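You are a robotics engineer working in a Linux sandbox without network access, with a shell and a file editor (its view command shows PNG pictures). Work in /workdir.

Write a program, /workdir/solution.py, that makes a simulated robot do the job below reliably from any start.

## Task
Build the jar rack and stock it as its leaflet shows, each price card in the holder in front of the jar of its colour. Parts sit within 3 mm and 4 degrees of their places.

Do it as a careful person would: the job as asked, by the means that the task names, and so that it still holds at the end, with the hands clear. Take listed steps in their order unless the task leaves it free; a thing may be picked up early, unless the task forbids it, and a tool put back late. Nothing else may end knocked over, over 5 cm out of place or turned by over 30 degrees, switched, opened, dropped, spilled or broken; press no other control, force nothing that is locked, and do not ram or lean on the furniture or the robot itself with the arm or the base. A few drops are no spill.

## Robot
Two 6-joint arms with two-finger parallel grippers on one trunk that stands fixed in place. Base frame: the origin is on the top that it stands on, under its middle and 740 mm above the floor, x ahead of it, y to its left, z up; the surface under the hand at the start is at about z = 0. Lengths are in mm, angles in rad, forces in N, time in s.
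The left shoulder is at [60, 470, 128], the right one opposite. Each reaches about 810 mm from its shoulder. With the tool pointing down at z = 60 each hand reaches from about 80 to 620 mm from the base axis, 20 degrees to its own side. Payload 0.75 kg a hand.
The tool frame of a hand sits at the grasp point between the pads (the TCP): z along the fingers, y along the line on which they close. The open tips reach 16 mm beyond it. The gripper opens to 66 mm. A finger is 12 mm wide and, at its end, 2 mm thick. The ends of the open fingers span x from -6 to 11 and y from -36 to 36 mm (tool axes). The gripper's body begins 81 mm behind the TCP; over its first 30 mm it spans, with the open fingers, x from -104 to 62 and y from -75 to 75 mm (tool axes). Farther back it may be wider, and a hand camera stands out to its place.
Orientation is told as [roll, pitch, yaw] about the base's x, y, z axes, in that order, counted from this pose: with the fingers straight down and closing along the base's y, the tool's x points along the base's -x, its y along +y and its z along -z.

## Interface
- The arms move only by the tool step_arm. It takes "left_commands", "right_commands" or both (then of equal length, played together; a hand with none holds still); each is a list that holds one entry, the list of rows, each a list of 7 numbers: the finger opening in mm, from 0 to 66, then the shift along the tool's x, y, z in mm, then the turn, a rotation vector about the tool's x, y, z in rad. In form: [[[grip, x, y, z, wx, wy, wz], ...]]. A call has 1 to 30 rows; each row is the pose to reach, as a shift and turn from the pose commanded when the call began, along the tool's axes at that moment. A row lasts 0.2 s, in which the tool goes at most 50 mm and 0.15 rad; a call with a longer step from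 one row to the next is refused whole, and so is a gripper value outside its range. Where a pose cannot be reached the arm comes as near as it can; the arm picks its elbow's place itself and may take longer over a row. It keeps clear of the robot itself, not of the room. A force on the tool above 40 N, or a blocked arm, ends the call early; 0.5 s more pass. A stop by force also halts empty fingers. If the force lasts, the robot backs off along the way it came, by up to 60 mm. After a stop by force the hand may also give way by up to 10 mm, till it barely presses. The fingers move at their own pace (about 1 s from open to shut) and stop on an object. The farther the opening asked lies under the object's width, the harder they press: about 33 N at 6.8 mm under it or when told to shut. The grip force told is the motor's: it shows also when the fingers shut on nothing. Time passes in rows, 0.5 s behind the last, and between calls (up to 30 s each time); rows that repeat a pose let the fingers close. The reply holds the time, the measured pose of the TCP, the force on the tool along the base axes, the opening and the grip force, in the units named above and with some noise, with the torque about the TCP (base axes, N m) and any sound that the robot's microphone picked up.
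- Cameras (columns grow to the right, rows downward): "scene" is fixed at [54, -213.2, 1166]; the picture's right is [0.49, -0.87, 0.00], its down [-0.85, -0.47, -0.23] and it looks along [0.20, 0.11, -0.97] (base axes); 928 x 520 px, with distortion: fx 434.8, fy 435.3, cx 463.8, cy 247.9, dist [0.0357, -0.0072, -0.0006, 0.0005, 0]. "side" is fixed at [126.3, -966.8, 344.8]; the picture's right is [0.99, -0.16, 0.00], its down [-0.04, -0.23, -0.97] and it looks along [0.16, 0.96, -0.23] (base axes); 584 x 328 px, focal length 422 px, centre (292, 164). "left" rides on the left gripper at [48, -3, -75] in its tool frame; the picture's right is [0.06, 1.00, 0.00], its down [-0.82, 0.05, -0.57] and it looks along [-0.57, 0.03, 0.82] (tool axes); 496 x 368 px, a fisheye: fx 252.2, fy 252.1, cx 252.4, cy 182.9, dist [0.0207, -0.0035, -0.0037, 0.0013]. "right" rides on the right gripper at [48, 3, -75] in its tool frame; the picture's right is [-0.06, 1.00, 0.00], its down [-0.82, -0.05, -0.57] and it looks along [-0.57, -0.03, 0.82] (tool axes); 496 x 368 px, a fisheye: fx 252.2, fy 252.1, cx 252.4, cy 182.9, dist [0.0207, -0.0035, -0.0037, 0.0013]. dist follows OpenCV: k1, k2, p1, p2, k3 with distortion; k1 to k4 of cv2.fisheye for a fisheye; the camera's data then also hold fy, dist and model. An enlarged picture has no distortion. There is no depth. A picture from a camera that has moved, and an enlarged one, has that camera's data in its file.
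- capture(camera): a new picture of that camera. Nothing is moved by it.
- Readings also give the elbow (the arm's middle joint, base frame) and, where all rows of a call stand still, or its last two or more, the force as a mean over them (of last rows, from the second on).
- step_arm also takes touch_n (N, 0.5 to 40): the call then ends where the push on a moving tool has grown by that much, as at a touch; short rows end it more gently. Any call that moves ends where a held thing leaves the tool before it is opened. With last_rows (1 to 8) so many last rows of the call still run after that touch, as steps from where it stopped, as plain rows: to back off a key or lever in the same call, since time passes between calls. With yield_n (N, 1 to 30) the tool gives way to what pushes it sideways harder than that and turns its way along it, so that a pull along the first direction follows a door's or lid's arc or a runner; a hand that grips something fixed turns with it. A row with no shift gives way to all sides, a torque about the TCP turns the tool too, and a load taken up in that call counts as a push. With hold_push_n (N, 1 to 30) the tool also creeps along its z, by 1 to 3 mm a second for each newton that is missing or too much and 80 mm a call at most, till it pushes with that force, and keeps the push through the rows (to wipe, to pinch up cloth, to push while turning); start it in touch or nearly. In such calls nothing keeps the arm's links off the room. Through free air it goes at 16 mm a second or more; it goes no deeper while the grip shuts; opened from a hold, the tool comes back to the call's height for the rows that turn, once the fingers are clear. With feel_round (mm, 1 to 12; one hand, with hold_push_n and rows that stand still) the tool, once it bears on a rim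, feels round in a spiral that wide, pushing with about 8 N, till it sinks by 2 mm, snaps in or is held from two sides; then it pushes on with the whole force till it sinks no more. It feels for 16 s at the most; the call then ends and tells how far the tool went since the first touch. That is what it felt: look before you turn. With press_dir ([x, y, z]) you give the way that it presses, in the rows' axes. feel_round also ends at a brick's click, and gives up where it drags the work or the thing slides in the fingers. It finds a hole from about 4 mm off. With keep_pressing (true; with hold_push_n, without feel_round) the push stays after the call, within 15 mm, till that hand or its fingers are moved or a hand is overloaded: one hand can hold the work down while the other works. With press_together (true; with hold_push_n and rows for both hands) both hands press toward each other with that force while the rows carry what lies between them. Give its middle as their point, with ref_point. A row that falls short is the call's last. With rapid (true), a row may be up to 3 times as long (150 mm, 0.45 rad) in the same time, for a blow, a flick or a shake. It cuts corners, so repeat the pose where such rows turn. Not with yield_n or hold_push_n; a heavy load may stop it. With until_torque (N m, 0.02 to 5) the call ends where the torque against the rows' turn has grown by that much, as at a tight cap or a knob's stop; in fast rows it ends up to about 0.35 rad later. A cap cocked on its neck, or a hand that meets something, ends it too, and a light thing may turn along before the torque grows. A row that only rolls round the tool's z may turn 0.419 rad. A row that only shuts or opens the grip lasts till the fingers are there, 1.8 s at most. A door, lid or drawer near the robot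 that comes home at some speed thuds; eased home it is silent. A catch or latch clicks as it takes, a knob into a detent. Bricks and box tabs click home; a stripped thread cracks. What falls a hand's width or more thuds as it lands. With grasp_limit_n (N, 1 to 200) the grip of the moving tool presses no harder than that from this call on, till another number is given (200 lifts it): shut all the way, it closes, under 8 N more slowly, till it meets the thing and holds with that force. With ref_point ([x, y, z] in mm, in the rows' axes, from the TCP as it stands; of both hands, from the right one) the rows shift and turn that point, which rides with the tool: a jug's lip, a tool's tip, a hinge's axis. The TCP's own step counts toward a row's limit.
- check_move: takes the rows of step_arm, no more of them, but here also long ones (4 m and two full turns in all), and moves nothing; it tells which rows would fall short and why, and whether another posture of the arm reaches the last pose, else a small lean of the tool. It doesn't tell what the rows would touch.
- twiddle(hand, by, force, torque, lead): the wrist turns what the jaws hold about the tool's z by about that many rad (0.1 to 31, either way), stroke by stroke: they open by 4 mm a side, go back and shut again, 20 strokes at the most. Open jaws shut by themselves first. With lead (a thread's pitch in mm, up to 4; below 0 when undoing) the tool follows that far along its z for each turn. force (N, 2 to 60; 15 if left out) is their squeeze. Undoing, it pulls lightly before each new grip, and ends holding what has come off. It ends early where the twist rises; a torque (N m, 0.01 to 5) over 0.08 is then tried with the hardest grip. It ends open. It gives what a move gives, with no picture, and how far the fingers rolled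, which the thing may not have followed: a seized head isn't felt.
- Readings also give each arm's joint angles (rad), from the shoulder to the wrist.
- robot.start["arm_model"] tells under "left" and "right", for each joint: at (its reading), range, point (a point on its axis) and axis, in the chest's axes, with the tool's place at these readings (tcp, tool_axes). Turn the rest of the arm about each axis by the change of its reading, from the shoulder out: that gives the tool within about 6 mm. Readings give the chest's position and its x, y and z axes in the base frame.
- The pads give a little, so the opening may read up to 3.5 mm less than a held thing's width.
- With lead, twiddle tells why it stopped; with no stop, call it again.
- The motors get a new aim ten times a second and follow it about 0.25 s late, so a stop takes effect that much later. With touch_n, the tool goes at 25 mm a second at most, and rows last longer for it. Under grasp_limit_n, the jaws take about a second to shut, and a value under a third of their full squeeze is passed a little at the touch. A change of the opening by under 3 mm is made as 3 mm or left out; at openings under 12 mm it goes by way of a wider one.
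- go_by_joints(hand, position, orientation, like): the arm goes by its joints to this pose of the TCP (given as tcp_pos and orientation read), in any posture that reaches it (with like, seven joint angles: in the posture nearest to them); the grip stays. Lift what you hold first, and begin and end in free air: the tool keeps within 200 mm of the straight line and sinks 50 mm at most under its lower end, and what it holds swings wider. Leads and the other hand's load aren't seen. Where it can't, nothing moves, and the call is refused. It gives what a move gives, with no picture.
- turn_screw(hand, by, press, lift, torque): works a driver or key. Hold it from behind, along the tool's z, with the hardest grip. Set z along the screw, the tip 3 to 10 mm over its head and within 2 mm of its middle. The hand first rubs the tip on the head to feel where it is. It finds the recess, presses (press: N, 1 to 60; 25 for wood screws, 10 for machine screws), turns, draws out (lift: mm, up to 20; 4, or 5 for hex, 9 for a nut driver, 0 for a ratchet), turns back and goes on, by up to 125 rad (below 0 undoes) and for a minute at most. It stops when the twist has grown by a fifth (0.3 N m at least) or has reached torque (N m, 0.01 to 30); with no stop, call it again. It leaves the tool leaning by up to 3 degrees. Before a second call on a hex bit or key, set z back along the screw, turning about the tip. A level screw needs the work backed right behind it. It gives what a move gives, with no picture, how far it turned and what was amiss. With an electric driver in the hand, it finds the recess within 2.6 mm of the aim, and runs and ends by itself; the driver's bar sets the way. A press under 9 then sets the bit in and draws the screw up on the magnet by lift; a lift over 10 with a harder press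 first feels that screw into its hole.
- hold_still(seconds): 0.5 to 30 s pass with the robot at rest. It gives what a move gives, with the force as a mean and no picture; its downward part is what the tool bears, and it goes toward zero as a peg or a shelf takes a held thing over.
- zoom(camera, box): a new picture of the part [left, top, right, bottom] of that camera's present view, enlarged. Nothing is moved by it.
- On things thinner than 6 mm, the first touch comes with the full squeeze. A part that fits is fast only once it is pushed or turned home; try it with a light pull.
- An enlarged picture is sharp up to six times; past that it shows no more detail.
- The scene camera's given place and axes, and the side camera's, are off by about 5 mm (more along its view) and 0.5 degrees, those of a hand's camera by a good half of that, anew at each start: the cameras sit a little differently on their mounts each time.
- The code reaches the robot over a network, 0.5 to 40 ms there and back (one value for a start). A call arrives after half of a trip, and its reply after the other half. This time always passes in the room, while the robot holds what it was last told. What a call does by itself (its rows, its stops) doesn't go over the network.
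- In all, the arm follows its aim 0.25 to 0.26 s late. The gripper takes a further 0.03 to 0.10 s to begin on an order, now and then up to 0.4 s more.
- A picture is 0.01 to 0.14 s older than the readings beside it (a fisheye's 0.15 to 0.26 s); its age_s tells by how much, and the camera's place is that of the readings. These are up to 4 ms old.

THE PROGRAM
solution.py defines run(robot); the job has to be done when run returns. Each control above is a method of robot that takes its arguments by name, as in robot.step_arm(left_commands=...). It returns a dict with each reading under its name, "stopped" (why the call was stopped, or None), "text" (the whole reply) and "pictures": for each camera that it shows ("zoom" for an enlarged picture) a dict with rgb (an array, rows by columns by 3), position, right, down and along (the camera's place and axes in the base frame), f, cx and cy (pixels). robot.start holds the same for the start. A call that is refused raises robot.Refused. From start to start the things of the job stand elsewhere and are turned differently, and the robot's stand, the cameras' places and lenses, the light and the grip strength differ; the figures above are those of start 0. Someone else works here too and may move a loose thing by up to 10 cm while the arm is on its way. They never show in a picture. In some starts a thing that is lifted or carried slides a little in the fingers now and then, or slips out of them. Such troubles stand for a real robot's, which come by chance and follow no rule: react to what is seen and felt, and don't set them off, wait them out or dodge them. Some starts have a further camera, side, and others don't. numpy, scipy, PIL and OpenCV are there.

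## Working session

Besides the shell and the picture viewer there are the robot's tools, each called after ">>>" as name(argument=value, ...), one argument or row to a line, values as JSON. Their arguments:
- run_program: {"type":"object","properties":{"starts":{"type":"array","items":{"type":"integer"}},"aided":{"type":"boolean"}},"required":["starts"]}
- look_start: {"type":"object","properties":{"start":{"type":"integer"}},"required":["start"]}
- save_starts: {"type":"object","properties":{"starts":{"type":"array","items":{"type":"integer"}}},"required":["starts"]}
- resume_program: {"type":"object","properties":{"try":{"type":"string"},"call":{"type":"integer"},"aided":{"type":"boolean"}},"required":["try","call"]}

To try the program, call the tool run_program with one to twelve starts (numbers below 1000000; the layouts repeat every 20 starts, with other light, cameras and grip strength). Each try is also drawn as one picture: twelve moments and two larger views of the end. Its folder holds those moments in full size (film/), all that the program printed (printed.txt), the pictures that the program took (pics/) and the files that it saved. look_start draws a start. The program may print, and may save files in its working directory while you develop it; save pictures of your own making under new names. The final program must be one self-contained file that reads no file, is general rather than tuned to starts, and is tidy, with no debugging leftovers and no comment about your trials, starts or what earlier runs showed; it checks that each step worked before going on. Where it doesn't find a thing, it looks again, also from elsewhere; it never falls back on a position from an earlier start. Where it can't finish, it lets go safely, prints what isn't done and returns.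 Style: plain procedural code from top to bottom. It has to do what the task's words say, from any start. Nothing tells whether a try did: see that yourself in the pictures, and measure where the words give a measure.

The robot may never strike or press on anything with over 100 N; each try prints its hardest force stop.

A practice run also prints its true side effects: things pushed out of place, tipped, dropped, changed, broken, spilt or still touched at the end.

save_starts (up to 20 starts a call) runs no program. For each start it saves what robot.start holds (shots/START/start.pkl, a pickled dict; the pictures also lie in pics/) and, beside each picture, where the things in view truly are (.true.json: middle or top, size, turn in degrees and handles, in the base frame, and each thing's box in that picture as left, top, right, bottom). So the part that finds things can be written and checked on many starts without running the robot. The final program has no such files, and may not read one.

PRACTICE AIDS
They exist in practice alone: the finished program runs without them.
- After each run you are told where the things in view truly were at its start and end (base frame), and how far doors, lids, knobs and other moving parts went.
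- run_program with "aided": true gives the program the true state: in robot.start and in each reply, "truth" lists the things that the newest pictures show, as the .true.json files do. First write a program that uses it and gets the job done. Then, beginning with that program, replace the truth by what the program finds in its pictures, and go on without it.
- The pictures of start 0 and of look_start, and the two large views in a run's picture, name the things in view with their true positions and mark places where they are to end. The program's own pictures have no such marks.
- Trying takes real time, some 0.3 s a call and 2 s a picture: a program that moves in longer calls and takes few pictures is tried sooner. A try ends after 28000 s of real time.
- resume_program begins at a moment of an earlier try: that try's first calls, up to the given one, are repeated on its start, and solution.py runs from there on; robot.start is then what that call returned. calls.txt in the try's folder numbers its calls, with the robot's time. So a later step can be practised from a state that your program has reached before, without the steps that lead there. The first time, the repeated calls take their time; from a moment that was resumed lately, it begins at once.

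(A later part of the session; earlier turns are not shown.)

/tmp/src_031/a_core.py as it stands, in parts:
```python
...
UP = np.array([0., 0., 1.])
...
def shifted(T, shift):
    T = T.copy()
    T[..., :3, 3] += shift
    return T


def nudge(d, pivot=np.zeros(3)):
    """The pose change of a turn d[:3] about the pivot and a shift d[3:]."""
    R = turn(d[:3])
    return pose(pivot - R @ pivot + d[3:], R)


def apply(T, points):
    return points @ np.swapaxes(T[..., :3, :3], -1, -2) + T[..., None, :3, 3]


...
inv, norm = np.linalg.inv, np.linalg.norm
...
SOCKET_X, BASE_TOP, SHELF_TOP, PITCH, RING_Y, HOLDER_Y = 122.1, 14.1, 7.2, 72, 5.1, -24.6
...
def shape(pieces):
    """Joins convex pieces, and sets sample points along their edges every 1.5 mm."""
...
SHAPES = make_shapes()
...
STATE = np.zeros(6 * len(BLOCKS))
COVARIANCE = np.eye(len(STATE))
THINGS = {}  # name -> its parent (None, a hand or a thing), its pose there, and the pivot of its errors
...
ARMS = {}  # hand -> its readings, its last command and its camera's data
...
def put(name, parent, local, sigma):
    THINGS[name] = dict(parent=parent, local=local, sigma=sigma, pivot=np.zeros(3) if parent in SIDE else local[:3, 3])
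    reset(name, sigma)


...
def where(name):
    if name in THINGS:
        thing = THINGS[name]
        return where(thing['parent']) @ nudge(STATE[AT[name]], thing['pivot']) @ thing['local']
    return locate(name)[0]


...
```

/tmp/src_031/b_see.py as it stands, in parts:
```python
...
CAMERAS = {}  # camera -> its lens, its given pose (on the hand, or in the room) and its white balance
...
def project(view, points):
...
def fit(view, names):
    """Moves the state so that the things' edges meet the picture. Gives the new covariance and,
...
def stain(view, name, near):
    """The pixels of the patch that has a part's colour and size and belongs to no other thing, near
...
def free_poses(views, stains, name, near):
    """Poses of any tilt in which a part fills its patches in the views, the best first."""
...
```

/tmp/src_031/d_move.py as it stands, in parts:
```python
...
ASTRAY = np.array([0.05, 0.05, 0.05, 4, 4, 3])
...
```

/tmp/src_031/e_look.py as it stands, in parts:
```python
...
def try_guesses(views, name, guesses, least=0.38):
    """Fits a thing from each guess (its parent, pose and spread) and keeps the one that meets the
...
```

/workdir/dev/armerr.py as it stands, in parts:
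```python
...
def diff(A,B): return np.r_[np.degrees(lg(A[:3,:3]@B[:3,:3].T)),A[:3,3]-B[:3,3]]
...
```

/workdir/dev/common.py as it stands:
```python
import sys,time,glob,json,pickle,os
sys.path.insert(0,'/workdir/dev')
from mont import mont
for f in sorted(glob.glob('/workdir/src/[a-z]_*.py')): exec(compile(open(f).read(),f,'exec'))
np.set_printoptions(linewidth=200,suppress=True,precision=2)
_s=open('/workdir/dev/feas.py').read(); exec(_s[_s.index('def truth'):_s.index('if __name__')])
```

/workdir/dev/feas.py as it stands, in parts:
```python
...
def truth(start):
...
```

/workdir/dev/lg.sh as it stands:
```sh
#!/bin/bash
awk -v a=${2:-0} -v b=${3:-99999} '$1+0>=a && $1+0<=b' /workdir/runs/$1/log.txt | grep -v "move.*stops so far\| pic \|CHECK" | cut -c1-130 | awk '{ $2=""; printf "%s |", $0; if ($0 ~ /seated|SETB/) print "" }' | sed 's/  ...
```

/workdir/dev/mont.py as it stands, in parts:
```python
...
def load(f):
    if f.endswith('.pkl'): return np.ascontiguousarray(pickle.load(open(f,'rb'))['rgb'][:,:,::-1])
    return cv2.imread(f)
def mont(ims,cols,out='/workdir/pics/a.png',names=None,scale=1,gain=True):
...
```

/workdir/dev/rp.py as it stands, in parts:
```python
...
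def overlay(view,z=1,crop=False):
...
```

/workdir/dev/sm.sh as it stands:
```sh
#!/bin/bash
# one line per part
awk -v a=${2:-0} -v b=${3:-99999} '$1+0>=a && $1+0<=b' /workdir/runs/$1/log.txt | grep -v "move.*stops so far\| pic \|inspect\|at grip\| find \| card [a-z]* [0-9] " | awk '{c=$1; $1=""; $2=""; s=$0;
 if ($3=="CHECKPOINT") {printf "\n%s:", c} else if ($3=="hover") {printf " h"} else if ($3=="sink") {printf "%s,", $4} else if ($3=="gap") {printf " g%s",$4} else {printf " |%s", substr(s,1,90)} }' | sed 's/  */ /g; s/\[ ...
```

View /workdir/runs/031_start40/film.png

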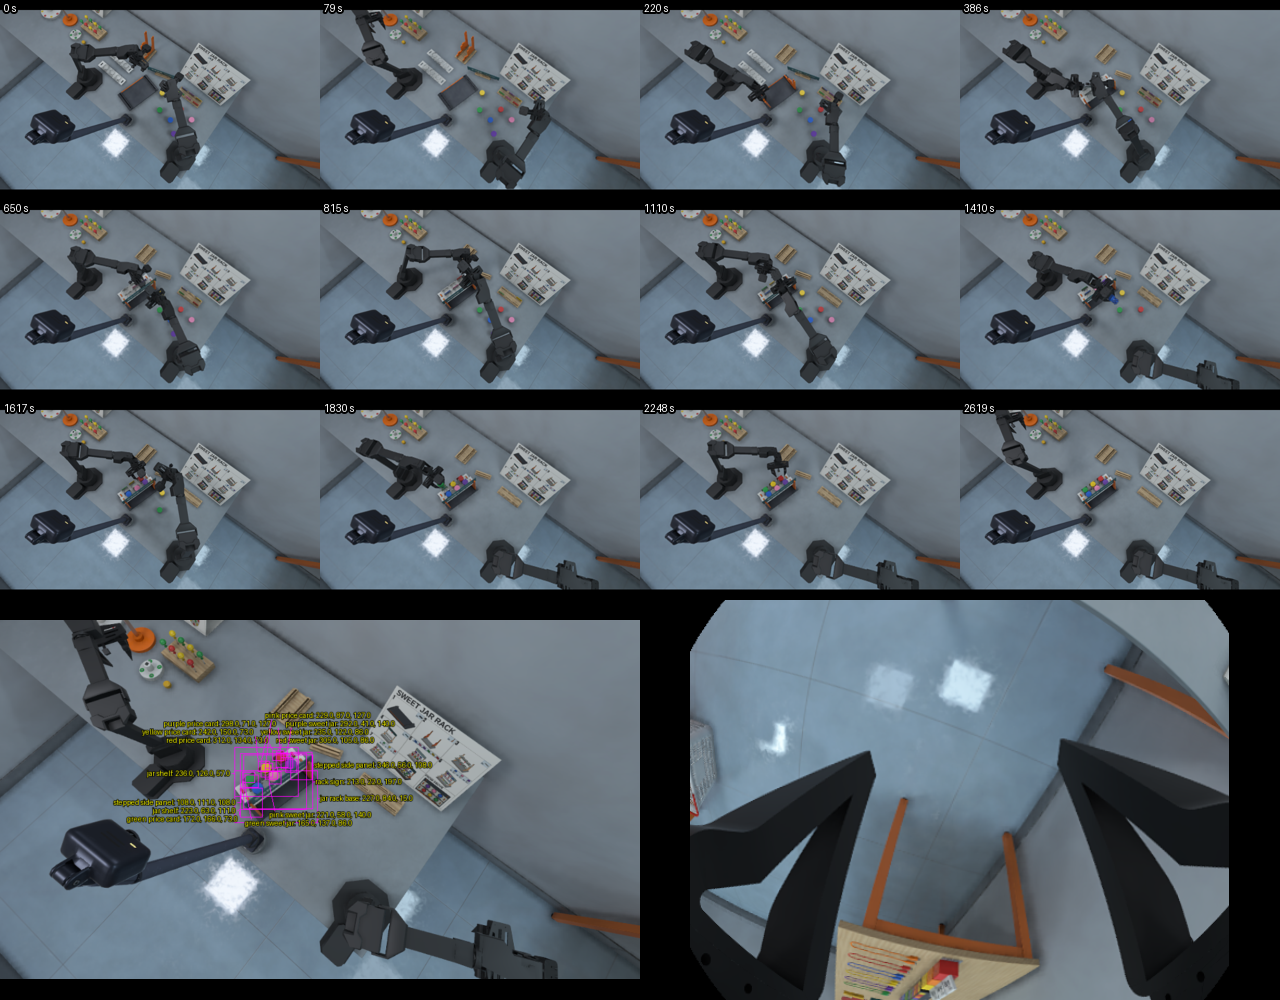

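```bash
cd /workdir && bash dev/sm.sh 031_start45 | cut -c1-2500 | head -12; ls runs/031_start45 | grep "^f0"; python3 - <<'E'
import pickle
tr=pickle.load(open('/workdir/runs/031_start45/truth.pkl','rb'))
last=None
for c,n,t in tr:
    s=[(x['centre'],x['yaw'],x['tilt']) for x in t if x['name']=='jar shelf']
    if s!=last and c<330: print(c,n,s)
    last=s
E
```

```text
 | cards (4, 1, 3, 2, 5, 0) [0.9 1. 0.4 1. 1. 1.]
58: | plan panel 2 7.29 left [0. 17.3 76.5] g6.8 g6.8 h9.9,0.9, | S 0.81 149.80 [0.2 0.1 0.] [-0.2 -0.3 -0.9]
112: | plan panel 1 0.48 left [0. 3.2 72.8] g6.8 h12.7,3.7,-1.2, | S 0.90 150.20 [0.2 0.2 -0.] [-0.1 -0.3 -0.9]
153: | plan shelf 1 4.00 left [72. 0. 19.] g57.2 | move left 4 stopped in row 5 (left hand): the held thing left the tool; the commanded po | SETBACK the shelf 1 has slipped out of the fingers send | found shelf 1 True None [227.5 404.6 8.] 179.19 | plan shelf 1 inf None None | plan shelf 1 12.79 left [-72. 0. -9.7] g57.2 | SLID scene 0.11 [61.6 1.3 27.4] [-2.2 -5.9 1.3] [-8.2 1.4 17.8] | SLID right 0.15 [59.5 5.3 24.6] [0.8 -9.7 -1.4] [13.3 -0.4 -25.6] | SETBACK the shelf 1 is not where it was pass_on | SLID right 0.39 [63.6 2.8 4.4] [2. 1.7 0.9] [4.2 -1.9 -8.7] | SLID right 0.49 [67.6 1.4 7.6] [-1.1 10.4 -0.5] [6.7 1.4 9.3] | SETBACK the shelf 1 is not where it was pass_on | SLID right 0.52 [71.8 2. 14.8] [0.6 5.4 -0.2] [4.3 -0.5 0.7] g57.2 h12.3,5.2,0.3, | S 0.56 419.80 [-0.2 1. -0.1] [-2.4 -0.4 -3.3] | plan shelf 1 -1.63 right [-1.8 0. 18.8] g57.2 h8.7,0.3, | S 0.56 438.00 [-0.8 0.5 -0.1] [-1.2 -0.5 -1.]
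320: | plan shelf 2 0.95 left [0.9 0. 18.9] g57.2 h7.8,0.1, | S 0.91 223.80 [0.4 -0.2 0.1] [0.6 -0.4 0.5]
355: | plan sign 4.45 right [-25. 0. 45.] g2.9 h25.7,16.8,12.6, h4.9,0.5, | S .83 230.20 [1. 0.3 0.] [-0.3 0.1 -0.7]
403: | plan purple card 2.72 right [0. 0. 41.] g0.4 h3.7, | S 0.87 80.20 [0.1 -0.2 0.1] [-0.2 0.2 0.2]
441: | plan pink card 4.10 right [-0.9 0. 44.9] g0.4 h3.4, | S 0.72 88.20 [-0.1 0.2 -0.2] [-0. -0.2 -0.1]
479: | plan blue card 8.06 right [-13.8 0. 44.8] g0.4 h2.4, | S 0.76 86.60 [0.2 0.2 -0.1] [0.1 0. 0.3]
515: | plan red card 0.91 right [0. 0. 41.] g0.4 h5.7,5.7, | S 0.00 79.00 [0. -0. -0.] [-0. 0. 0.] | SETBACK the red card is not to be seen in its place sits | found red card True None [466.4 -95.1 23.1] 89.69 | plan red card inf None None | plan red card 10.17 right [-14. -8. 17.] g32.8 g0.4 h1.2, | S 0.87 110.20 [0.7 0.6 0.1] [0.9 0.1 0.3]
627: | plan yellow card 1.16 right [-1.8 0. 40.8] | SETBACK the yellow card is not where it was take | found yellow card True None [443.8 -410.9 9.5] 7.73 | plan yellow card 1.29 right [-1.8 0. 40.8] g0.4 h6.3,2.6, | S 0.01 96.60 [-0. -0. -0.] [0. -0. 0.] | SETBACK the yellow card is not to be seen in its place sits | found yellow card True None [432.8 -10.6 13.7] 112.10 | plan yellow card inf None None | plan yellow card inf None None | SETBACK the yellow card is out of reach deliver | found yellow card True None [432.8 -10.6 13.1] 109.68 | plan yellow card inf None None | plan yellow card inf None None | SETBACK the yellow card is out of reach deliver | found yellow card True None [432.9 -10.3 12.3] 106.25 | plan yellow card inf None None | plan yellow card inf None None | SETBACK the yellow card is out of reach deliver | found yellow card True None [432.7 -10.4 13.4] 109.43 | plan yellow card inf None None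 | plan yellow card inf None None | SETBACK the yellow card is out of reach deliver | GIVE UP the yellow card cannot be put in its place | END robot 1045 s, cpu 124 s
f0184.pkl
f0560.pkl
f0565.pkl
f0644.pkl
f0687.pkl
f0698.pkl
f0709.pkl
f0720.pkl
1 1 [([230.0, 402.0, 9.0], 77.0, 0), ([361.0, 338.0, 9.0], -93.0, 0)]
167 64 [([229.0, 402.0, 9.0], 78.0, 0), ([361.0, 338.0, 9.0], -93.0, 0)]
168 64 [([228.0, 402.0, 27.0], 77.0, 0), ([361.0, 338.0, 9.0], -93.0, 0)]
169 64 [([226.0, 407.0, 9.0], 78.0, 0), ([361.0, 338.0, 9.0], -93.0, 0)]
198 73 [([225.0, 407.0, 27.0], 78.0, 0), ([361.0, 338.0, 9.0], -93.0, 0)]
199 73 [([226.0, 407.0, 63.0], 78.0, 0), ([361.0, 338.0, 9.0], -93.0, 0)]
200 73 [([362.0, -66.0, 364.0], -109.0, 100), ([361.0, 338.0, 9.0], -93.0, 0)]
201 73 [([362.0, -79.0, 364.0], -116.0, 103), ([361.0, 338.0, 9.0], -93.0, 0)]
203 74 [([362.0, -79.0, 365.0], -116.0, 103), ([361.0, 338.0, 9.0], -93.0, 0)]
204 75 [([362.0, -80.0, 365.0], -116.0, 103), ([361.0, 338.0, 9.0], -93.0, 0)]
205 75 [([363.0, -80.0, 365.0], -116.0, 103), ([361.0, 338.0, 9.0], -93.0, 0)]
210 77 [([363.0, -80.0, 364.0], -116.0, 103), ([361.0, 338.0, 9.0], -93.0, 0)]
219 83 [([364.0, -80.0, 364.0], -116.0, 103), ([361.0, 338.0, 9.0], -93.0, 0)]
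224 85 [([441.0, -110.0, 324.0], -179.0, 93), ([361.0, 338.0, 9.0], -93.0, 0)]
226 86 [([442.0, -110.0, 324.0], -179.0, 93), ([361.0, 338.0, 9.0], -93.0, 0)]
228 88 [([443.0, -110.0, 324.0], -179.0, 93), ([361.0, 338.0, 9.0], -93.0, 0)]
236 94 [([420.0, 21.0, 330.0], -179.0, 92), ([361.0, 338.0, 9.0], -93.0, 0)]
239 96 [([419.0, 22.0, 330.0], -179.0, 92), ([361.0, 338.0, 9.0], -93.0, 0)]
240 97 [([419.0, 22.0, 331.0], -179.0, 92), ([361.0, 338.0, 9.0], -93.0, 0)]
246 100 [([419.0, 22.0, 332.0], -179.0, 92), ([361.0, 338.0, 9.0], -93.0, 0)]
249 102 [([419.0, 23.0, 332.0], -179.0, 92), ([361.0, 338.0, 9.0], -93.0, 0)]
250 103 [([418.0, 23.0, 332.0], -178.0, 92), ([361.0, 338.0, 9.0], -93.0, 0)]
251 103 [([418.0, 23.0, 333.0], -178.0, 92), ([361.0, 338.0, 9.0], -93.0, 0)]
258 103 [([418.0, 24.0, 333.0], -178.0, 92), ([361.0, 338.0, 9.0], -93.0, 0)]
260 103 [([369.0, -14.0, 95.0], -91.0, 178), ([361.0, 338.0, 9.0], -93.0, 0)]
261 103 [([369.0, -14.0, 94.0], -91.0, 178), ([361.0, 338.0, 9.0], -93.0, 0)]
263 105 [([363.0, -9.0, 68.0], -91.0, 178), ([361.0, 338.0, 9.0], -93.0, 0)]
266 107 [([363.0, -8.0, 68.0], -91.0, 178), ([361.0, 338.0, 9.0], -93.0, 0)]
270 109 [([362.0, -8.0, 62.0], -91.0, 180), ([361.0, 338.0, 9.0], -93.0, 0)]
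271 109 [([362.0, -8.0, 63.0], -91.0, 180), ([361.0, 338.0, 9.0], -93.0, 0)]
272 109 [([360.0, -8.0, 63.0], -91.0, 180), ([361.0, 338.0, 9.0], -93.0, 0)]
273 109 [([361.0, -8.0, 63.0], -91.0, 180), ([361.0, 338.0, 9.0], -93.0, 0)]
274 109 [([361.0, -8.0, 65.0], -91.0, 180), ([361.0, 338.0, 9.0], -93.0, 0)]
275 109 [([362.0, -7.0, 59.0], -91.0, 180), ([361.0, 338.0, 9.0], -93.0, 0)]
276 109 [([361.0, -7.0, 52.0], -91.0, 180), ([361.0, 338.0, 9.0], -93.0, 0)]
277 109 [([362.0, -7.0, 47.0], -92.0, 180), ([361.0, 338.0, 9.0], -93.0, 0)]
298 118 [([361.0, -7.0, 47.0], -92.0, 180), ([361.0, 338.0, 9.0], -93.0, 0)]
299 118 [([361.0, -9.0, 62.0], -92.0, 179), ([361.0, 338.0, 9.0], -93.0, 0)]
300 118 [([361.0, -7.0, 100.0], -92.0, 180), ([361.0, 338.0, 9.0], -93.0, 0)]
301 118 [([370.0, -5.0, 96.0], -91.0, 179), ([361.0, 338.0, 9.0], -93.0, 0)]
305 121 [([359.0, -9.0, 74.0], -92.0, 177), ([361.0, 338.0, 9.0], -93.0, 0)]
307 122 [([359.0, -9.0, 73.0], -92.0, 177), ([361.0, 338.0, 9.0], -93.0, 0)]
309 124 [([361.0, -8.0, 69.0], -91.0, 178), ([361.0, 338.0, 9.0], -93.0, 0)]
310 124 [([361.0, -8.0, 69.0], -92.0, 178), ([361.0, 338.0, 9.0], -93.0, 0)]
311 124 [([361.0, -8.0, 60.0], -92.0, 178), ([361.0, 338.0, 9.0], -93.0, 0)]
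312 124 [([361.0, -7.0, 52.0], -92.0, 178), ([361.0, 338.0, 9.0], -93.0, 0)]
314 124 [([362.0, -8.0, 47.0], -92.0, 180), ([361.0, 338.0, 9.0], -93.0, 0)]
```

```bash
cd /workdir && cat dev/tf2.py dev/rp.py; grep -n "find shelf 1\|inspect shelf 1" runs/031_start45/log.txt | head -20; grep -h "find shelf" runs/0[23]*/log.txt | awk 'NF>9' | head -30
```

```text
from rp import *
def log(*a): pass
ims=[]
for f in sys.argv[1:]:
    f=sorted(glob.glob('/workdir/runs/'+f))[0]
    a=pickle.load(open(f,'rb'))
    STATE[:],COVARIANCE[:]=a[0],a[1]; THINGS.clear(); THINGS.update(a[2]); ARMS.update(a[3]); CAMERAS.update(a[4])
    views,name,near=a[5:8]
    if views[0]['camera']=='scene': views=views[::-1]
    stains=[(v,p) for v in views for p in [stain(v,name,near)] if p]
    t=time.time()
    g=(a[8] if len(a)>8 else [])+[(None,T,ASTRAY) for T in (free_poses(*zip(*stains),name,near) if stains else [])]
    ok=bool(g) and try_guesses(views,name,g,0.45)
    if ok and kind(name) in('sign','card'): put(name,None,twin(views[0],name,flat(*near[:2])),ASTRAY)
    T=where(name); print(f[14:],ok,len(stains),THINGS[name]['parent'],apply(T,SHAPES[name]['bounds'].mean(0)[None])[0].round(),T[:3,2],'%.0fs'%(time.time()-t))
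    for v in views:
        im=overlay({k:x for k,x in v.items() if k!='edges'})
        U=project(v,apply(T,SHAPES[name]['point'][::4]))
        for u in U: cv2.circle(im,u.astype(int).tolist(),1,(0,255,0),-1)
        h=min(im.shape[:2]); c=int(np.clip(U[:,0].mean()-h/2,0,im.shape[1]-h))
        ims.append(cv2.resize(im[:h,c:c+h],(380,380)))
mont(ims,4,out='/workdir/pics/a.png')
from common import *
def log(*a): print(*a)
def trace(*a): pass
def dump(*a): pass
def load_pic(run,i):
    f=glob.glob(f'/workdir/runs/{run}/pics/%03d_*.png'%i)[0]; p=json.load(open(f[:-3]+'json')) if os.path.exists(f[:-3]+'json') else {}
    return p,cv2.imread(f)[:,:,::-1]
def load_state(f):
    a=pickle.load(open('/workdir/runs/'+f,'rb')); STATE[:],COVARIANCE[:]=a[:2]
    for d,s in zip((THINGS,ARMS,CAMERAS),a[2:5]): d.clear(); d.update(s)
    return a
def overlay(view,z=1,crop=False):
    im=view['image'][:,:,::-1]; im=np.ascontiguousarray(np.clip(im*(240/max(120,np.percentile(im,99.5))),0,255).astype('uint8'))
    im=cv2.resize(im,None,fx=z,fy=z,interpolation=cv2.INTER_CUBIC)
    if 'edges' in view:
        U=(view['edges']['uv']+.5)*z-.5
        for u,m in zip(U,view['met']): cv2.circle(im,np.round(u).astype(int).tolist(),1,(0,255,0) if m>0.3 else (0,0,255),-1)
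        if crop and len(U):
            a=(U.min(0)-25).clip(0).astype(int); b=(U.max(0)+25).astype(int); im=im[a[1]:b[1],a[0]:b[0]]
    return im
_PF={}
def pic_files(run):
    if run not in _PF:
        calls=[int(l.split()[0]) for l in open(f'/workdir/runs/{run}/calls.txt') if l.split() and l.split()[-1] in('zoom','capture')]
        fs=[f for f in sorted(glob.glob(f'/workdir/runs/{run}/pics/*.png'),key=lambda f:int(os.path.basename(f).split('_')[0])) if not os.path.basename(f).startswith('000')]
        assert len(calls)==len(fs),(len(calls),len(fs))
        _PF[run]=dict(zip(calls,fs))
    return _PF[run]
def pic_log(run):
    return [(int(l.split()[3]),l.split()[4],float(l.split()[5][1:]),l) for l in open(f'/workdir/runs/{run}/log.txt') if l.split()[2:3]==['pic']]
def get_view(run,n,camera):
    a=load_state(f'{run}/s%03d.pkl'%n); f=pic_files(run)[a[6]]
    p=json.load(open(f[:-3]+'json')); p['rgb']=cv2.imread(f)[:,:,::-1]
    return make_view(camera,p)
6:  11   25 find shelf 1 0.93/149 0.74/184
108: 160  262 inspect shelf 1 [0.9, 284.4] [0.7 0.8 0.7]
112: 164  267 inspect shelf 1 [0.9, 289.0] [0.7 0.8 0.7]
120: 184  298 find shelf 1 0.91/192 0.27/100 0.37/75 0.90/219 0.90/182 0.87/157 0.85/143 0.74/139 0.90/240 0.83/178
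123: 186  302 inspect shelf 1 [0.9, 275.6] [1.7 1.6 0.5]
129: 191  310 inspect shelf 1 [0.7, 228.2] [0.8 0.9 0.8]
132: 194  313 inspect shelf 1 [0.7, 213.2] [0.7 0.9 0.8]
135: 202  327 find shelf 1 0.26/99 0.41/97 0.30/100 0.29/104 0.26/101 0.43/95 0.37/84
137: 203  331 find shelf 1 0.55/71 0.54/71 0.55/71 0.39/89 0.51/90 0.30/76 0.18/89
139: 207  341 find shelf 1 0.58/70 0.42/65 0.41/65 0.22/5 0.47/71 0.51/71 0.32/59
141: 208  344 find shelf 1 0.54/71 0.54/71 0.53/71 0.39/97 0.61/83 0.37/63 0.30/99
144: 208  344 inspect shelf 1 [0.4, 319.2] [4.2 0.9 0.9]
145: 212  357 find shelf 1 0.39/101 0.31/92 0.36/103 0.30/120 0.38/106 0.38/97 0.35/81
147: 213  359 find shelf 1 0.45/106 0.51/103 0.39/104 0.33/118 0.42/104 0.39/108 0.72/95
150: 214  363 find shelf 1 0.52/71 0.66/65 0.36/61 0.31/96 0.63/79 0.29/74 0.36/139
152: 214  363 inspect shelf 1 [0.4, 258.8] [0.9 1.  0.8]
153: 216  368 find shelf 1 0.50/101 0.36/90 0.46/91 0.33/105 0.31/104 0.28/100 0.46/82
155: 217  370 find shelf 1 0.56/124 0.55/124 0.53/122 0.48/131 0.56/124 0.56/123 0.51/121
157: 218  373 find shelf 1 0.50/70 0.52/73 0.52/72 0.36/123 0.33/107 0.18/71 0.41/143
159: 218  373 inspect shelf 1 [0.4, 290.0] [0.8 0.9 0.8]
 153  289 find shelf 1 0.88/191 0.88/191 0.88/191 0.34/184 0.88/191 0.88/191 0.53/200 0.88/191
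 155  299 find shelf 1 0.80/191 0.80/191 0.80/191 0.46/189 0.80/191 0.80/192 0.80/191 0.80/192
 159  307 find shelf 1 0.82/191 0.82/192 0.82/190 0.37/214 0.82/191 0.82/190 0.36/199 0.82/191
 190  346 find shelf 2 0.87/191 0.87/191 0.86/191 0.26/190 0.87/191 0.86/191 0.54/202 0.46/182
 193  355 find shelf 2 0.83/181 0.83/181 0.83/181 0.83/181 0.83/181 0.83/181 0.83/181 0.83/180
 197  362 find shelf 2 0.78/151 0.78/151 0.77/151 0.77/150 0.77/151 0.77/150 0.36/159 0.42/148
 178  315 find shelf 1 0.83/198 0.83/198 0.83/198 0.33/186 0.83/198 0.83/198 0.83/198 0.83/198
 181  331 find shelf 1 0.81/201 0.81/201 0.81/200 0.32/200 0.81/200 0.81/200 0.35/207 0.42/186
 186  339 find shelf 1 0.81/196 0.81/196 0.81/196 0.32/186 0.81/197 0.81/196 0.81/200 0.40/193
 222  387 find shelf 2 0.80/199 0.80/200 0.80/199 0.35/204 0.80/200 0.80/200 0.50/203 0.80/201
 227  413 find shelf 2 0.80/164 0.81/164 0.80/165 0.54/144 0.81/164 0.80/165 0.46/180 0.77/160
 231  421 find shelf 2 0.80/159 0.80/159 0.80/159 0.80/159 0.80/159 0.80/159 0.80/159 0.79/159
 199  366 find shelf 1 0.82/199 0.82/199 0.82/198 0.38/206 0.82/198 0.82/198 0.30/212 0.82/199
 202  383 find shelf 1 0.76/144 0.76/146 0.76/146 0.76/146 0.76/145 0.76/145 0.32/151 0.76/144
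 206  392 find shelf 1 0.83/196 0.83/197 0.83/196 0.35/205 0.83/198 0.83/196 0.83/197 0.83/197
 233  439 find shelf 1 0.81/185 0.81/186 0.81/186 0.32/190 0.81/186 0.81/186 0.81/186 0.38/180
 236  451 find shelf 1 0.85/185 0.85/185 0.85/185 0.51/192 0.86/185 0.85/185 0.86/185 0.85/185
 240  459 find shelf 1 0.89/184 0.89/185 0.89/185 0.47/188 0.89/185 0.89/185 0.89/185 0.89/185
 268  494 find shelf 2 0.81/194 0.81/194 0.81/194 0.37/205 0.81/194 0.81/194 0.81/194 0.81/194
 271  510 find shelf 2 0.79/155 0.78/157 0.78/157 0.28/160 0.79/157 0.78/157 0.34/152 0.78/157
 275  519 find shelf 2 0.80/150 0.80/151 0.80/151 0.80/151 0.80/151 0.80/151 0.37/159 0.79/151
 194  380 find shelf 1 0.84/198 0.84/197 0.84/197 0.29/196 0.84/198 0.84/198 0.84/197 0.37/182
 197  389 find shelf 1 0.84/197 0.84/197 0.84/197 0.33/195 0.84/197 0.84/197 0.51/191 0.84/197
 202  399 find shelf 1 0.85/197 0.85/197 0.85/197 0.43/188 0.85/198 0.85/198 0.52/190 0.44/189
 248  478 find shelf 1 0.80/171 0.80/171 0.80/171 0.42/180 0.80/171 0.79/171 0.38/172 0.24/104
 252  498 find shelf 1 0.76/181 0.79/177 0.79/177 0.79/177 0.79/177 0.79/177 0.79/176 0.27/152
 256  506 find shelf 1 0.82/180 0.82/179 0.82/179 0.21/193 0.82/179 0.82/179 0.82/177 0.82/178
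 285  545 find shelf 2 0.82/192 0.82/193 0.82/193 0.35/192 0.82/192 0.82/192 0.33/193 0.82/192
 288  558 find shelf 2 0.30/195 0.86/188 0.86/188 0.86/188 0.86/188 0.86/188 0.53/185 0.86/189
 293  568 find shelf 2 0.86/189 0.86/189 0.86/188 0.39/200 0.86/188 0.86/188 0.53/184 0.87/189
```

```bash
cd /workdir/dev && cat > t45.py <<'E'
from rp import *
a=pickle.load(open(sorted(glob.glob('/workdir/runs/'+sys.argv[1]))[0],'rb'))
def restore():
    STATE[:],COVARIANCE[:]=a[0],a[1]; THINGS.clear(); THINGS.update(a[2]); ARMS.update(a[3]); CAMERAS.update(a[4])
restore()
views,name,near=a[5:8]
stains=[(v,p) for v in views for p in [stain(v,name,near)] if p]
g=a[8]+[(None,T,ASTRAY) for T in (free_poses(*zip(*stains),name,near) if stains else [])]
try_guesses(views,name,g,0.45)
T=where(name); print(T)
ims=[]
mid=np.array([0,0,SHELF_TOP/2])
for ax in (None,0,1,2):
    restore()
    T2=T if ax is None else T@nudge(np.r_[np.pi*np.eye(3)[ax],0,0,0],mid)
    T2=shifted(T2,-UP*apply(T2,SHAPES[name]['hull'])[:,2].min())
    put(name,None,T2,ASTRAY)
    for v in views:
        COVARIANCE[:],sh=fit(v,[name]); 
        e=v['edges']; top=apply(inv(where(name)),e['point'])[:,2]>SHELF_TOP+0.5
        print(ax,v['camera'],sh,where(name)[:3,3],where(name)[2,2], 'top',top.sum(),v['met'][top].mean() if top.any() else 0)
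        im=overlay(v,1.5,True); s=640/max(im.shape[:2]); ims.append(cv2.resize(im,None,fx=s,fy=s))
mont(ims,4,out='/workdir/pics/a.png')
E
OMP_NUM_THREADS=1 python3 t45.py '031_start45/f0184*'
```

```text
   0    3 find shelf 1 0.91/192 0.39/109 0.37/75 0.90/219 0.89/223 0.91/189 0.90/195 0.91/246 0.90/221 0.91/216
[[ -0.21  -0.97   0.11 226.13]
 [ -0.98   0.21  -0.02 404.66]
 [ -0.    -0.12  -0.99  10.83]
 [  0.     0.     0.     1.  ]]
None left {'shelf 1': (np.float64(0.8986632028919409), np.float64(90.4))} [226.83 405.14  15.26] -0.9906883964375894 top 20 0.8604736658554657
None scene {'shelf 1': (np.float64(0.9150584476857004), np.float64(91.60000000000001))} [226.69 404.55  10.33] -0.9965988117472904 top 0 0
0 left {'shelf 1': (np.float64(0.7137991553093216), np.float64(90.2))} [225.77 405.54   3.83] 0.9927664993744291 top 99 0.5204955935981722
0 scene {'shelf 1': (np.float64(0.7636312957725782), np.float64(133.0))} [226.76 404.86   1.08] 0.9920843266032142 top 181 0.6206577985432163
1 left {'shelf 1': (np.float64(0.8755773819753299), np.float64(94.60000000000001))} [227.14 404.45   1.17] 0.9978324884138863 top 79 0.7964203303539049
1 scene {'shelf 1': (np.float64(0.9358613187036064), np.float64(99.60000000000001))} [226.97 404.76   0.66] 0.9999733596597163 top 91 0.937042948751548
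2 left {'shelf 1': (np.float64(0.8732815028387835), np.float64(90.4))} [226.29 405.34  14.44] -0.9975050880768804 top 0 0
2 scene {'shelf 1': (np.float64(0.9352401388781569), np.float64(127.4))} [226.64 404.74   9.24] -0.9997891729580747 top 0 0
```

View /workdir/pics/a.png

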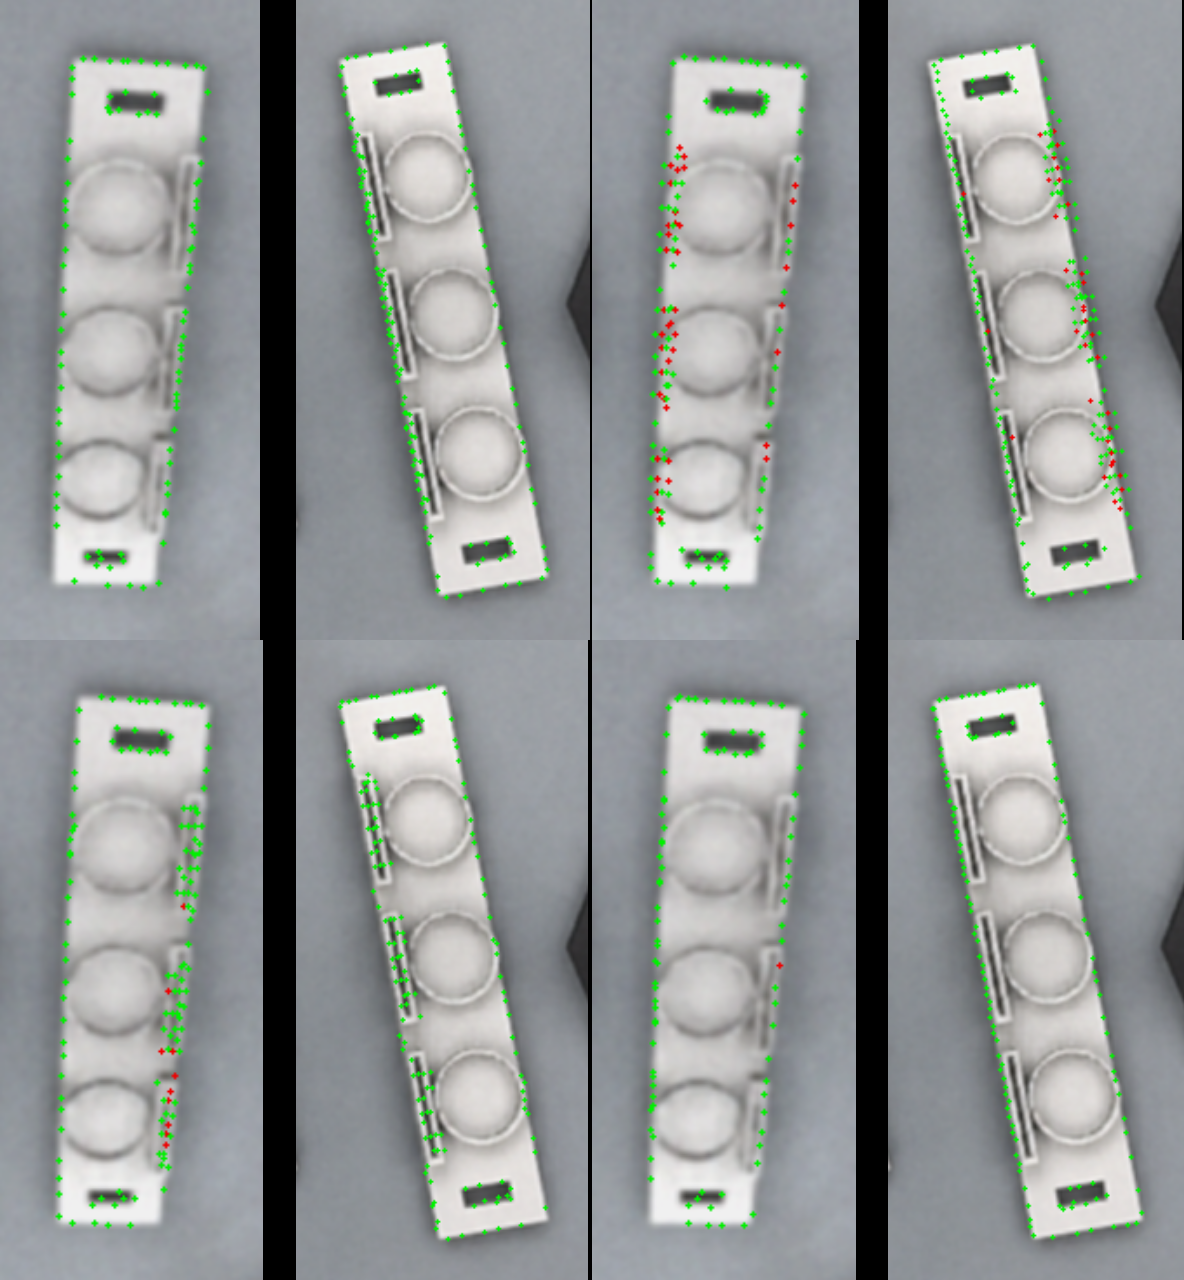

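```bash
cd /workdir/dev && cat > t46.py <<'E'
from rp import *
def log(*a): pass
for f in sorted(glob.glob('/workdir/runs/*/f0*.pkl')):
    try: a=pickle.load(open(f,'rb'))
    except Exception as e: continue
    if len(a)<8 or 'shelf' not in str(a[6]): continue
    if len(a[0])!=len(STATE): continue
    STATE[:],COVARIANCE[:]=a[0],a[1]; THINGS.clear(); THINGS.update(a[2]); ARMS.update(a[3]); CAMERAS.update(a[4])
    views,name,near=a[5:8]
    if views[0]['camera']=='scene': views=views[::-1]
    stains=[(v,p) for v in views for p in [stain(v,name,near)] if p]
    g=(a[8] if len(a)>8 else [])+[(None,T,ASTRAY) for T in (free_poses(*zip(*stains),name,near) if stains else [])]
    ok=bool(g) and try_guesses(views,name,g,0.45)
    T=where(name); out=[]
    run=os.path.dirname(f); c0=int(os.path.basename(f)[1:5]); tilt=None
    try:
        for c,n,t in pickle.load(open(run+'/truth.pkl','rb')):
            s=[x for x in t if x['name']=='jar shelf']
            if c<=c0 and s: tilt=min(s,key=lambda x:norm(np.array(x['centre'])-T[:3,3]))['tilt']
    except Exception: pass
    for v in views:
        P=np.stack(np.meshgrid(np.arange(-100,101,4.),np.arange(-16,17,8.),[4.]),-1)[:,:,0]
        im=cv2.remap(v['image'],np.float32(project(v,apply(T,P))),None,cv2.INTER_LINEAR).mean(2)
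        d=np.abs(np.diff(np.log(im),axis=1))
        out.append((v['camera'],np.percentile(d,[50,75,85,95]).round(3).tolist()))
    print(f[14:],ok,'%.2f'%T[2,2],'true tilt',tilt,out,flush=True)
E
OMP_NUM_THREADS=1 python3 t46.py
```

```text
   0    3 find shelf 2 0.84/178 0.92/186 0.92/175 0.82/210 0.89/161 0.84/178
029_start1/f0214.pkl True 1.00 true tilt 0 [('left', [0.034, 0.057, 0.086, 0.121]), ('scene', [0.053, 0.102, 0.124, 0.206])]
   0    5 find shelf 2 0.91/221 0.92/179 0.84/219 0.92/215 0.88/190 0.91/214
029_start18/f0254.pkl True 0.99 true tilt 8 [('right', [0.014, 0.072, 0.123, 0.181]), ('scene', [0.072, 0.137, 0.207, 0.262])]
   0    8 find shelf 1 0.94/129 0.76/197 0.93/188 0.73/185 0.53/218 0.79/188
029_start2/f0194.pkl True -1.00 true tilt 175 [('left', [0.003, 0.006, 0.007, 0.009]), ('scene', [0.006, 0.01, 0.012, 0.018])]
   0   11 find shelf 2 0.05/195 0.04/98 0.04/143 0.03/151 0.06/163 0.05/178
030_start12/f0199.pkl False 1.00 true tilt 0 [('right', [0.004, 0.018, 0.042, 0.087]), ('scene', [nan, nan, nan, nan])]
   0   15 find shelf 2 0.14/156 0.17/162 0.15/138 0.23/131 0.14/125 0.19/79
030_start13/f0240.pkl False 1.00 true tilt 0 [('right', [0.006, 0.012, 0.015, 0.043]), ('scene', [0.013, 0.024, 0.028, 0.052])]
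   0   18 find shelf 2 0.31/139 0.28/99 0.35/85 0.08/154 0.21/120 0.41/112
030_start13/f0268.pkl False 1.00 true tilt 0 [('right', [0.025, 0.079, 0.117, 0.146]), ('scene', [nan, nan, nan, nan])]
   0   20 find shelf 1 0.88/169 0.92/196 0.73/200 0.77/217 0.66/246 0.76/207
030_start2/f0180.pkl True -1.00 true tilt 175 [('left', [0.004, 0.007, 0.008, 0.011]), ('scene', [0.006, 0.011, 0.013, 0.018])]
   0   23 find shelf 1 0.91/192 0.23/99 0.37/75 0.90/219 0.53/130 0.88/203 0.90/243 0.91/249 0.70/151 0.69/141
031_start45/f0184.pkl True -1.00 true tilt 0 [('left', [0.037, 0.086, 0.137, 0.222]), ('scene', [0.061, 0.109, 0.151, 0.245])]/workdir/dev/t46.py:24: RuntimeWarning: divide by zero encountered in log
  d=np.abs(np.diff(np.log(im),axis=1))
numpy/lib/_function_base_impl.py:1518: RuntimeWarning: invalid value encountered in subtract
  a = op(a[slice1], a[slice2])
```

```bash
cd /workdir && python3 - <<'E'
import pickle
tr=pickle.load(open('/workdir/runs/031_start45/truth.pkl','rb'))
last=None
for c,n,t in tr:
    s=[x for x in t if x['name']=='red price card']
    if s!=last and s and c>540: print(c,n,s)
    last=s
E
tail -30 runs/031_start45/printed.txt; ls runs/031_start45 | grep -v "^[svc][0-9k]"; bash dev/lg.sh 031_start45 556 627 | cut -c1-3000
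```

```text
541 205 [{'name': 'red price card', 'centre': [385.0, -81.0, 85.0], 'size': [50.0, 2.0, 34.0], 'yaw': 88.0, 'tilt': 1, 'foot_top_z': [68.0, 103.0]}]
542 205 [{'name': 'red price card', 'centre': [384.0, -80.0, 85.0], 'size': [50.0, 2.0, 34.0], 'yaw': 88.0, 'tilt': 1, 'foot_top_z': [68.0, 103.0]}]
543 205 [{'name': 'red price card', 'centre': [385.0, -81.0, 78.0], 'size': [50.0, 2.0, 34.0], 'yaw': 88.0, 'tilt': 1, 'foot_top_z': [61.0, 95.0]}]
545 205 [{'name': 'red price card', 'centre': [389.0, -80.0, 73.0], 'size': [50.0, 2.0, 34.0], 'yaw': 88.0, 'tilt': 11, 'foot_top_z': [56.0, 90.0]}]
546 205 [{'name': 'red price card', 'centre': [450.0, -94.0, 23.0], 'size': [50.0, 2.0, 34.0], 'yaw': 100.0, 'tilt': 90, 'foot_top_z': [22.0, 24.0]}]
580 217 [{'name': 'red price card', 'centre': [450.0, -94.0, 23.0], 'size': [50.0, 2.0, 34.0], 'yaw': 101.0, 'tilt': 90, 'foot_top_z': [22.0, 24.0]}]
581 217 [{'name': 'red price card', 'centre': [449.0, -94.0, 40.0], 'size': [50.0, 2.0, 34.0], 'yaw': 101.0, 'tilt': 90, 'foot_top_z': [39.0, 41.0]}]
582 217 [{'name': 'red price card', 'centre': [451.0, -94.0, 77.0], 'size': [50.0, 2.0, 34.0], 'yaw': 101.0, 'tilt': 90, 'foot_top_z': [76.0, 78.0]}]
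583 217 [{'name': 'red price card', 'centre': [342.0, -37.0, 206.0], 'size': [50.0, 2.0, 34.0], 'yaw': -131.0, 'tilt': 102, 'foot_top_z': [194.0, 217.0]}]
584 217 [{'name': 'red price card', 'centre': [241.0, 14.0, 282.0], 'size': [50.0, 2.0, 34.0], 'yaw': 7.0, 'tilt': 46, 'foot_top_z': [268.0, 295.0]}]
585 217 [{'name': 'red price card', 'centre': [240.0, 14.0, 269.0], 'size': [50.0, 2.0, 34.0], 'yaw': 7.0, 'tilt': 46, 'foot_top_z': [255.0, 282.0]}]
588 219 [{'name': 'red price card', 'centre': [240.0, 14.0, 268.0], 'size': [50.0, 2.0, 34.0], 'yaw': 7.0, 'tilt': 46, 'foot_top_z': [255.0, 282.0]}]
589 219 [{'name': 'red price card', 'centre': [240.0, 13.0, 268.0], 'size': [50.0, 2.0, 34.0], 'yaw': 7.0, 'tilt': 46, 'foot_top_z': [255.0, 282.0]}]
590 219 [{'name': 'red price card', 'centre': [240.0, 13.0, 269.0], 'size': [50.0, 2.0, 34.0], 'yaw': 7.0, 'tilt': 46, 'foot_top_z': [255.0, 282.0]}]
598 225 [{'name': 'red price card', 'centre': [240.0, 13.0, 269.0], 'size': [50.0, 2.0, 34.0], 'yaw': 7.0, 'tilt': 46, 'foot_top_z': [255.0, 283.0]}]
601 225 [{'name': 'red price card', 'centre': [239.0, 13.0, 269.0], 'size': [50.0, 2.0, 34.0], 'yaw': 7.0, 'tilt': 46, 'foot_top_z': [255.0, 283.0]}]
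606 225 [{'name': 'red price card', 'centre': [384.0, -79.0, 102.0], 'size': [50.0, 2.0, 34.0], 'yaw': 88.0, 'tilt': 1, 'foot_top_z': [85.0, 119.0]}]
608 226 [{'name': 'red price card', 'centre': [384.0, -80.0, 101.0], 'size': [50.0, 2.0, 34.0], 'yaw': 88.0, 'tilt': 1, 'foot_top_z': [84.0, 118.0]}]
609 226 [{'name': 'red price card', 'centre': [384.0, -80.0, 101.0], 'size': [50.0, 2.0, 34.0], 'yaw': 88.0, 'tilt': 1, 'foot_top_z': [83.0, 118.0]}]
610 226 [{'name': 'red price card', 'centre': [384.0, -80.0, 100.0], 'size': [50.0, 2.0, 34.0], 'yaw': 88.0, 'tilt': 1, 'foot_top_z': [83.0, 118.0]}]
612 227 [{'name': 'red price card', 'centre': [384.0, -81.0, 90.0], 'size': [50.0, 2.0, 34.0], 'yaw': 88.0, 'tilt': 0, 'foot_top_z': [73.0, 107.0]}]
615 229 [{'name': 'red price card', 'centre': [384.0, -81.0, 87.0], 'size': [50.0, 2.0, 34.0], 'yaw': 88.0, 'tilt': 0, 'foot_top_z': [70.0, 104.0]}]
616 229 [{'name': 'red price card', 'centre': [385.0, -81.0, 87.0], 'size': [50.0, 2.0, 34.0], 'yaw': 88.0, 'tilt': 0, 'foot_top_z': [70.0, 104.0]}]
617 229 [{'name': 'red price card', 'centre': [384.0, -81.0, 86.0], 'size': [50.0, 2.0, 34.0], 'yaw': 88.0, 'tilt': 0, 'foot_top_z': [69.0, 103.0]}]
618 229 [{'name': 'red price card', 'centre': [384.0, -80.0, 84.0], 'size': [50.0, 2.0, 34.0], 'yaw': 88.0, 'tilt': 0, 'foot_top_z': [67.0, 101.0]}]
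619 229 [{'name': 'red price card', 'centre': [385.0, -81.0, 86.0], 'size': [50.0, 2.0, 34.0], 'yaw': 88.0, 'tilt': 0, 'foot_top_z': [69.0, 104.0]}]
620 229 [{'name': 'red price card', 'centre': [384.0, -80.0, 74.0], 'size': [50.0, 2.0, 34.0], 'yaw': 89.0, 'tilt': 0, 'foot_top_z': [57.0, 91.0]}]
621 229 [{'name': 'red price card', 'centre': [384.0, -80.0, 73.0], 'size': [50.0, 2.0, 34.0], 'yaw': 89.0, 'tilt': 0, 'foot_top_z': [56.0, 90.0]}]
622 229 [{'name': 'red price card', 'centre': [384.0, -79.0, 73.0], 'size': [50.0, 2.0, 34.0], 'yaw': 89.0, 'tilt': 1, 'foot_top_z': [56.0, 90.0]}]
672 246 [{'name': 'red price card', 'centre': [384.0, -79.0, 73.0], 'size': [50.0, 2.0, 34.0], 'yaw': 89.0, 'tilt': 0, 'foot_top_z': [56.0, 90.0]}]
Setback: the shelf 1 has slipped out of the fingers.
The shelf 1 has slid in the fingers.
The shelf 1 has slid in the fingers.
Setback: the shelf 1 is not where it was.
The shelf 1 has slid in the fingers.
The shelf 1 has slid in the fingers.
Setback: the shelf 1 is not where it was.
The shelf 1 has slid in the fingers.
Setback: the red card is not to be seen in its place.
Setback: the yellow card is not where it was.
Setback: the yellow card is not to be seen in its place.
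Setback: the yellow card is out of reach.
Setback: the yellow card is out of reach.
Setback: the yellow card is out of reach.
Setback: the yellow card is out of reach.
Giving up: the yellow card cannot be put in its place. Not in place: yellow card, green card, purple jar, pink jar, blue jar, red jar, yellow jar, green jar.
calls.txt
end.pkl
f0184.pkl
f0560.pkl
f0565.pkl
f0644.pkl
f0687.pkl
f0698.pkl
f0709.pkl
f0720.pkl
film
film.png
log.txt
pics
printed.txt
solution.py
steer.pkl
truth.pkl
560 find red card 0.35/30 0.23/30 0.28/40 0.00/0 0.00/0 0.75/14 0.42/18 0.55/18 0.57/9 0.54/23 0.43/18 |565 find red card 0.79/35 0.55/37 0.17/23 0.00/0 0.00/0 0.90/94 0.90/85 0.91/96 0.84/94 0.89/96 0.85/87 |567 i[0.9, 204.8] [1.5 1.5 0.4] |567 found red card True None [466.4 -95.1 23.1] 89.69 |567 plan red card inf None None |567 plan red card 10.17 right [-14. -8. 17.] |573 i[0.9, 156.0] [0.6 0.3 0.5] |576 i[0.8, 135.0] [0.6 0.3 0.5] |579 at grip red card [-0.3 0.1 -0. ] [-0.2 0.4 3.2] |580 gap 32.8 |587 i[0.9, 126.0] [0.5 0.3 0.5] |593 i[0.9, 144.0] [0.7 0.5 0.4] |597 i[0.9, 150.0] [0.6 0.4 0.4] |601 at grip red card [0. 0.1 0.1] [-0.1 -0. 0.2] |602 gap 0.4 |611 i[0.9, 93.2] [0.3 0.3 0.2] |614 i[0.9, 82.8] [0.3 0.2 0.1] |619 hover 13.3 [-0.3 -0.2] |620 sink 1.2 [0.7 0.6] |626 i[0.9, 110.2] [0.3 0.3 0.2] |626 seated red card 0.87 110.20 [0.7 0.6 0.1] [0.9 0.1 0.3] |
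```

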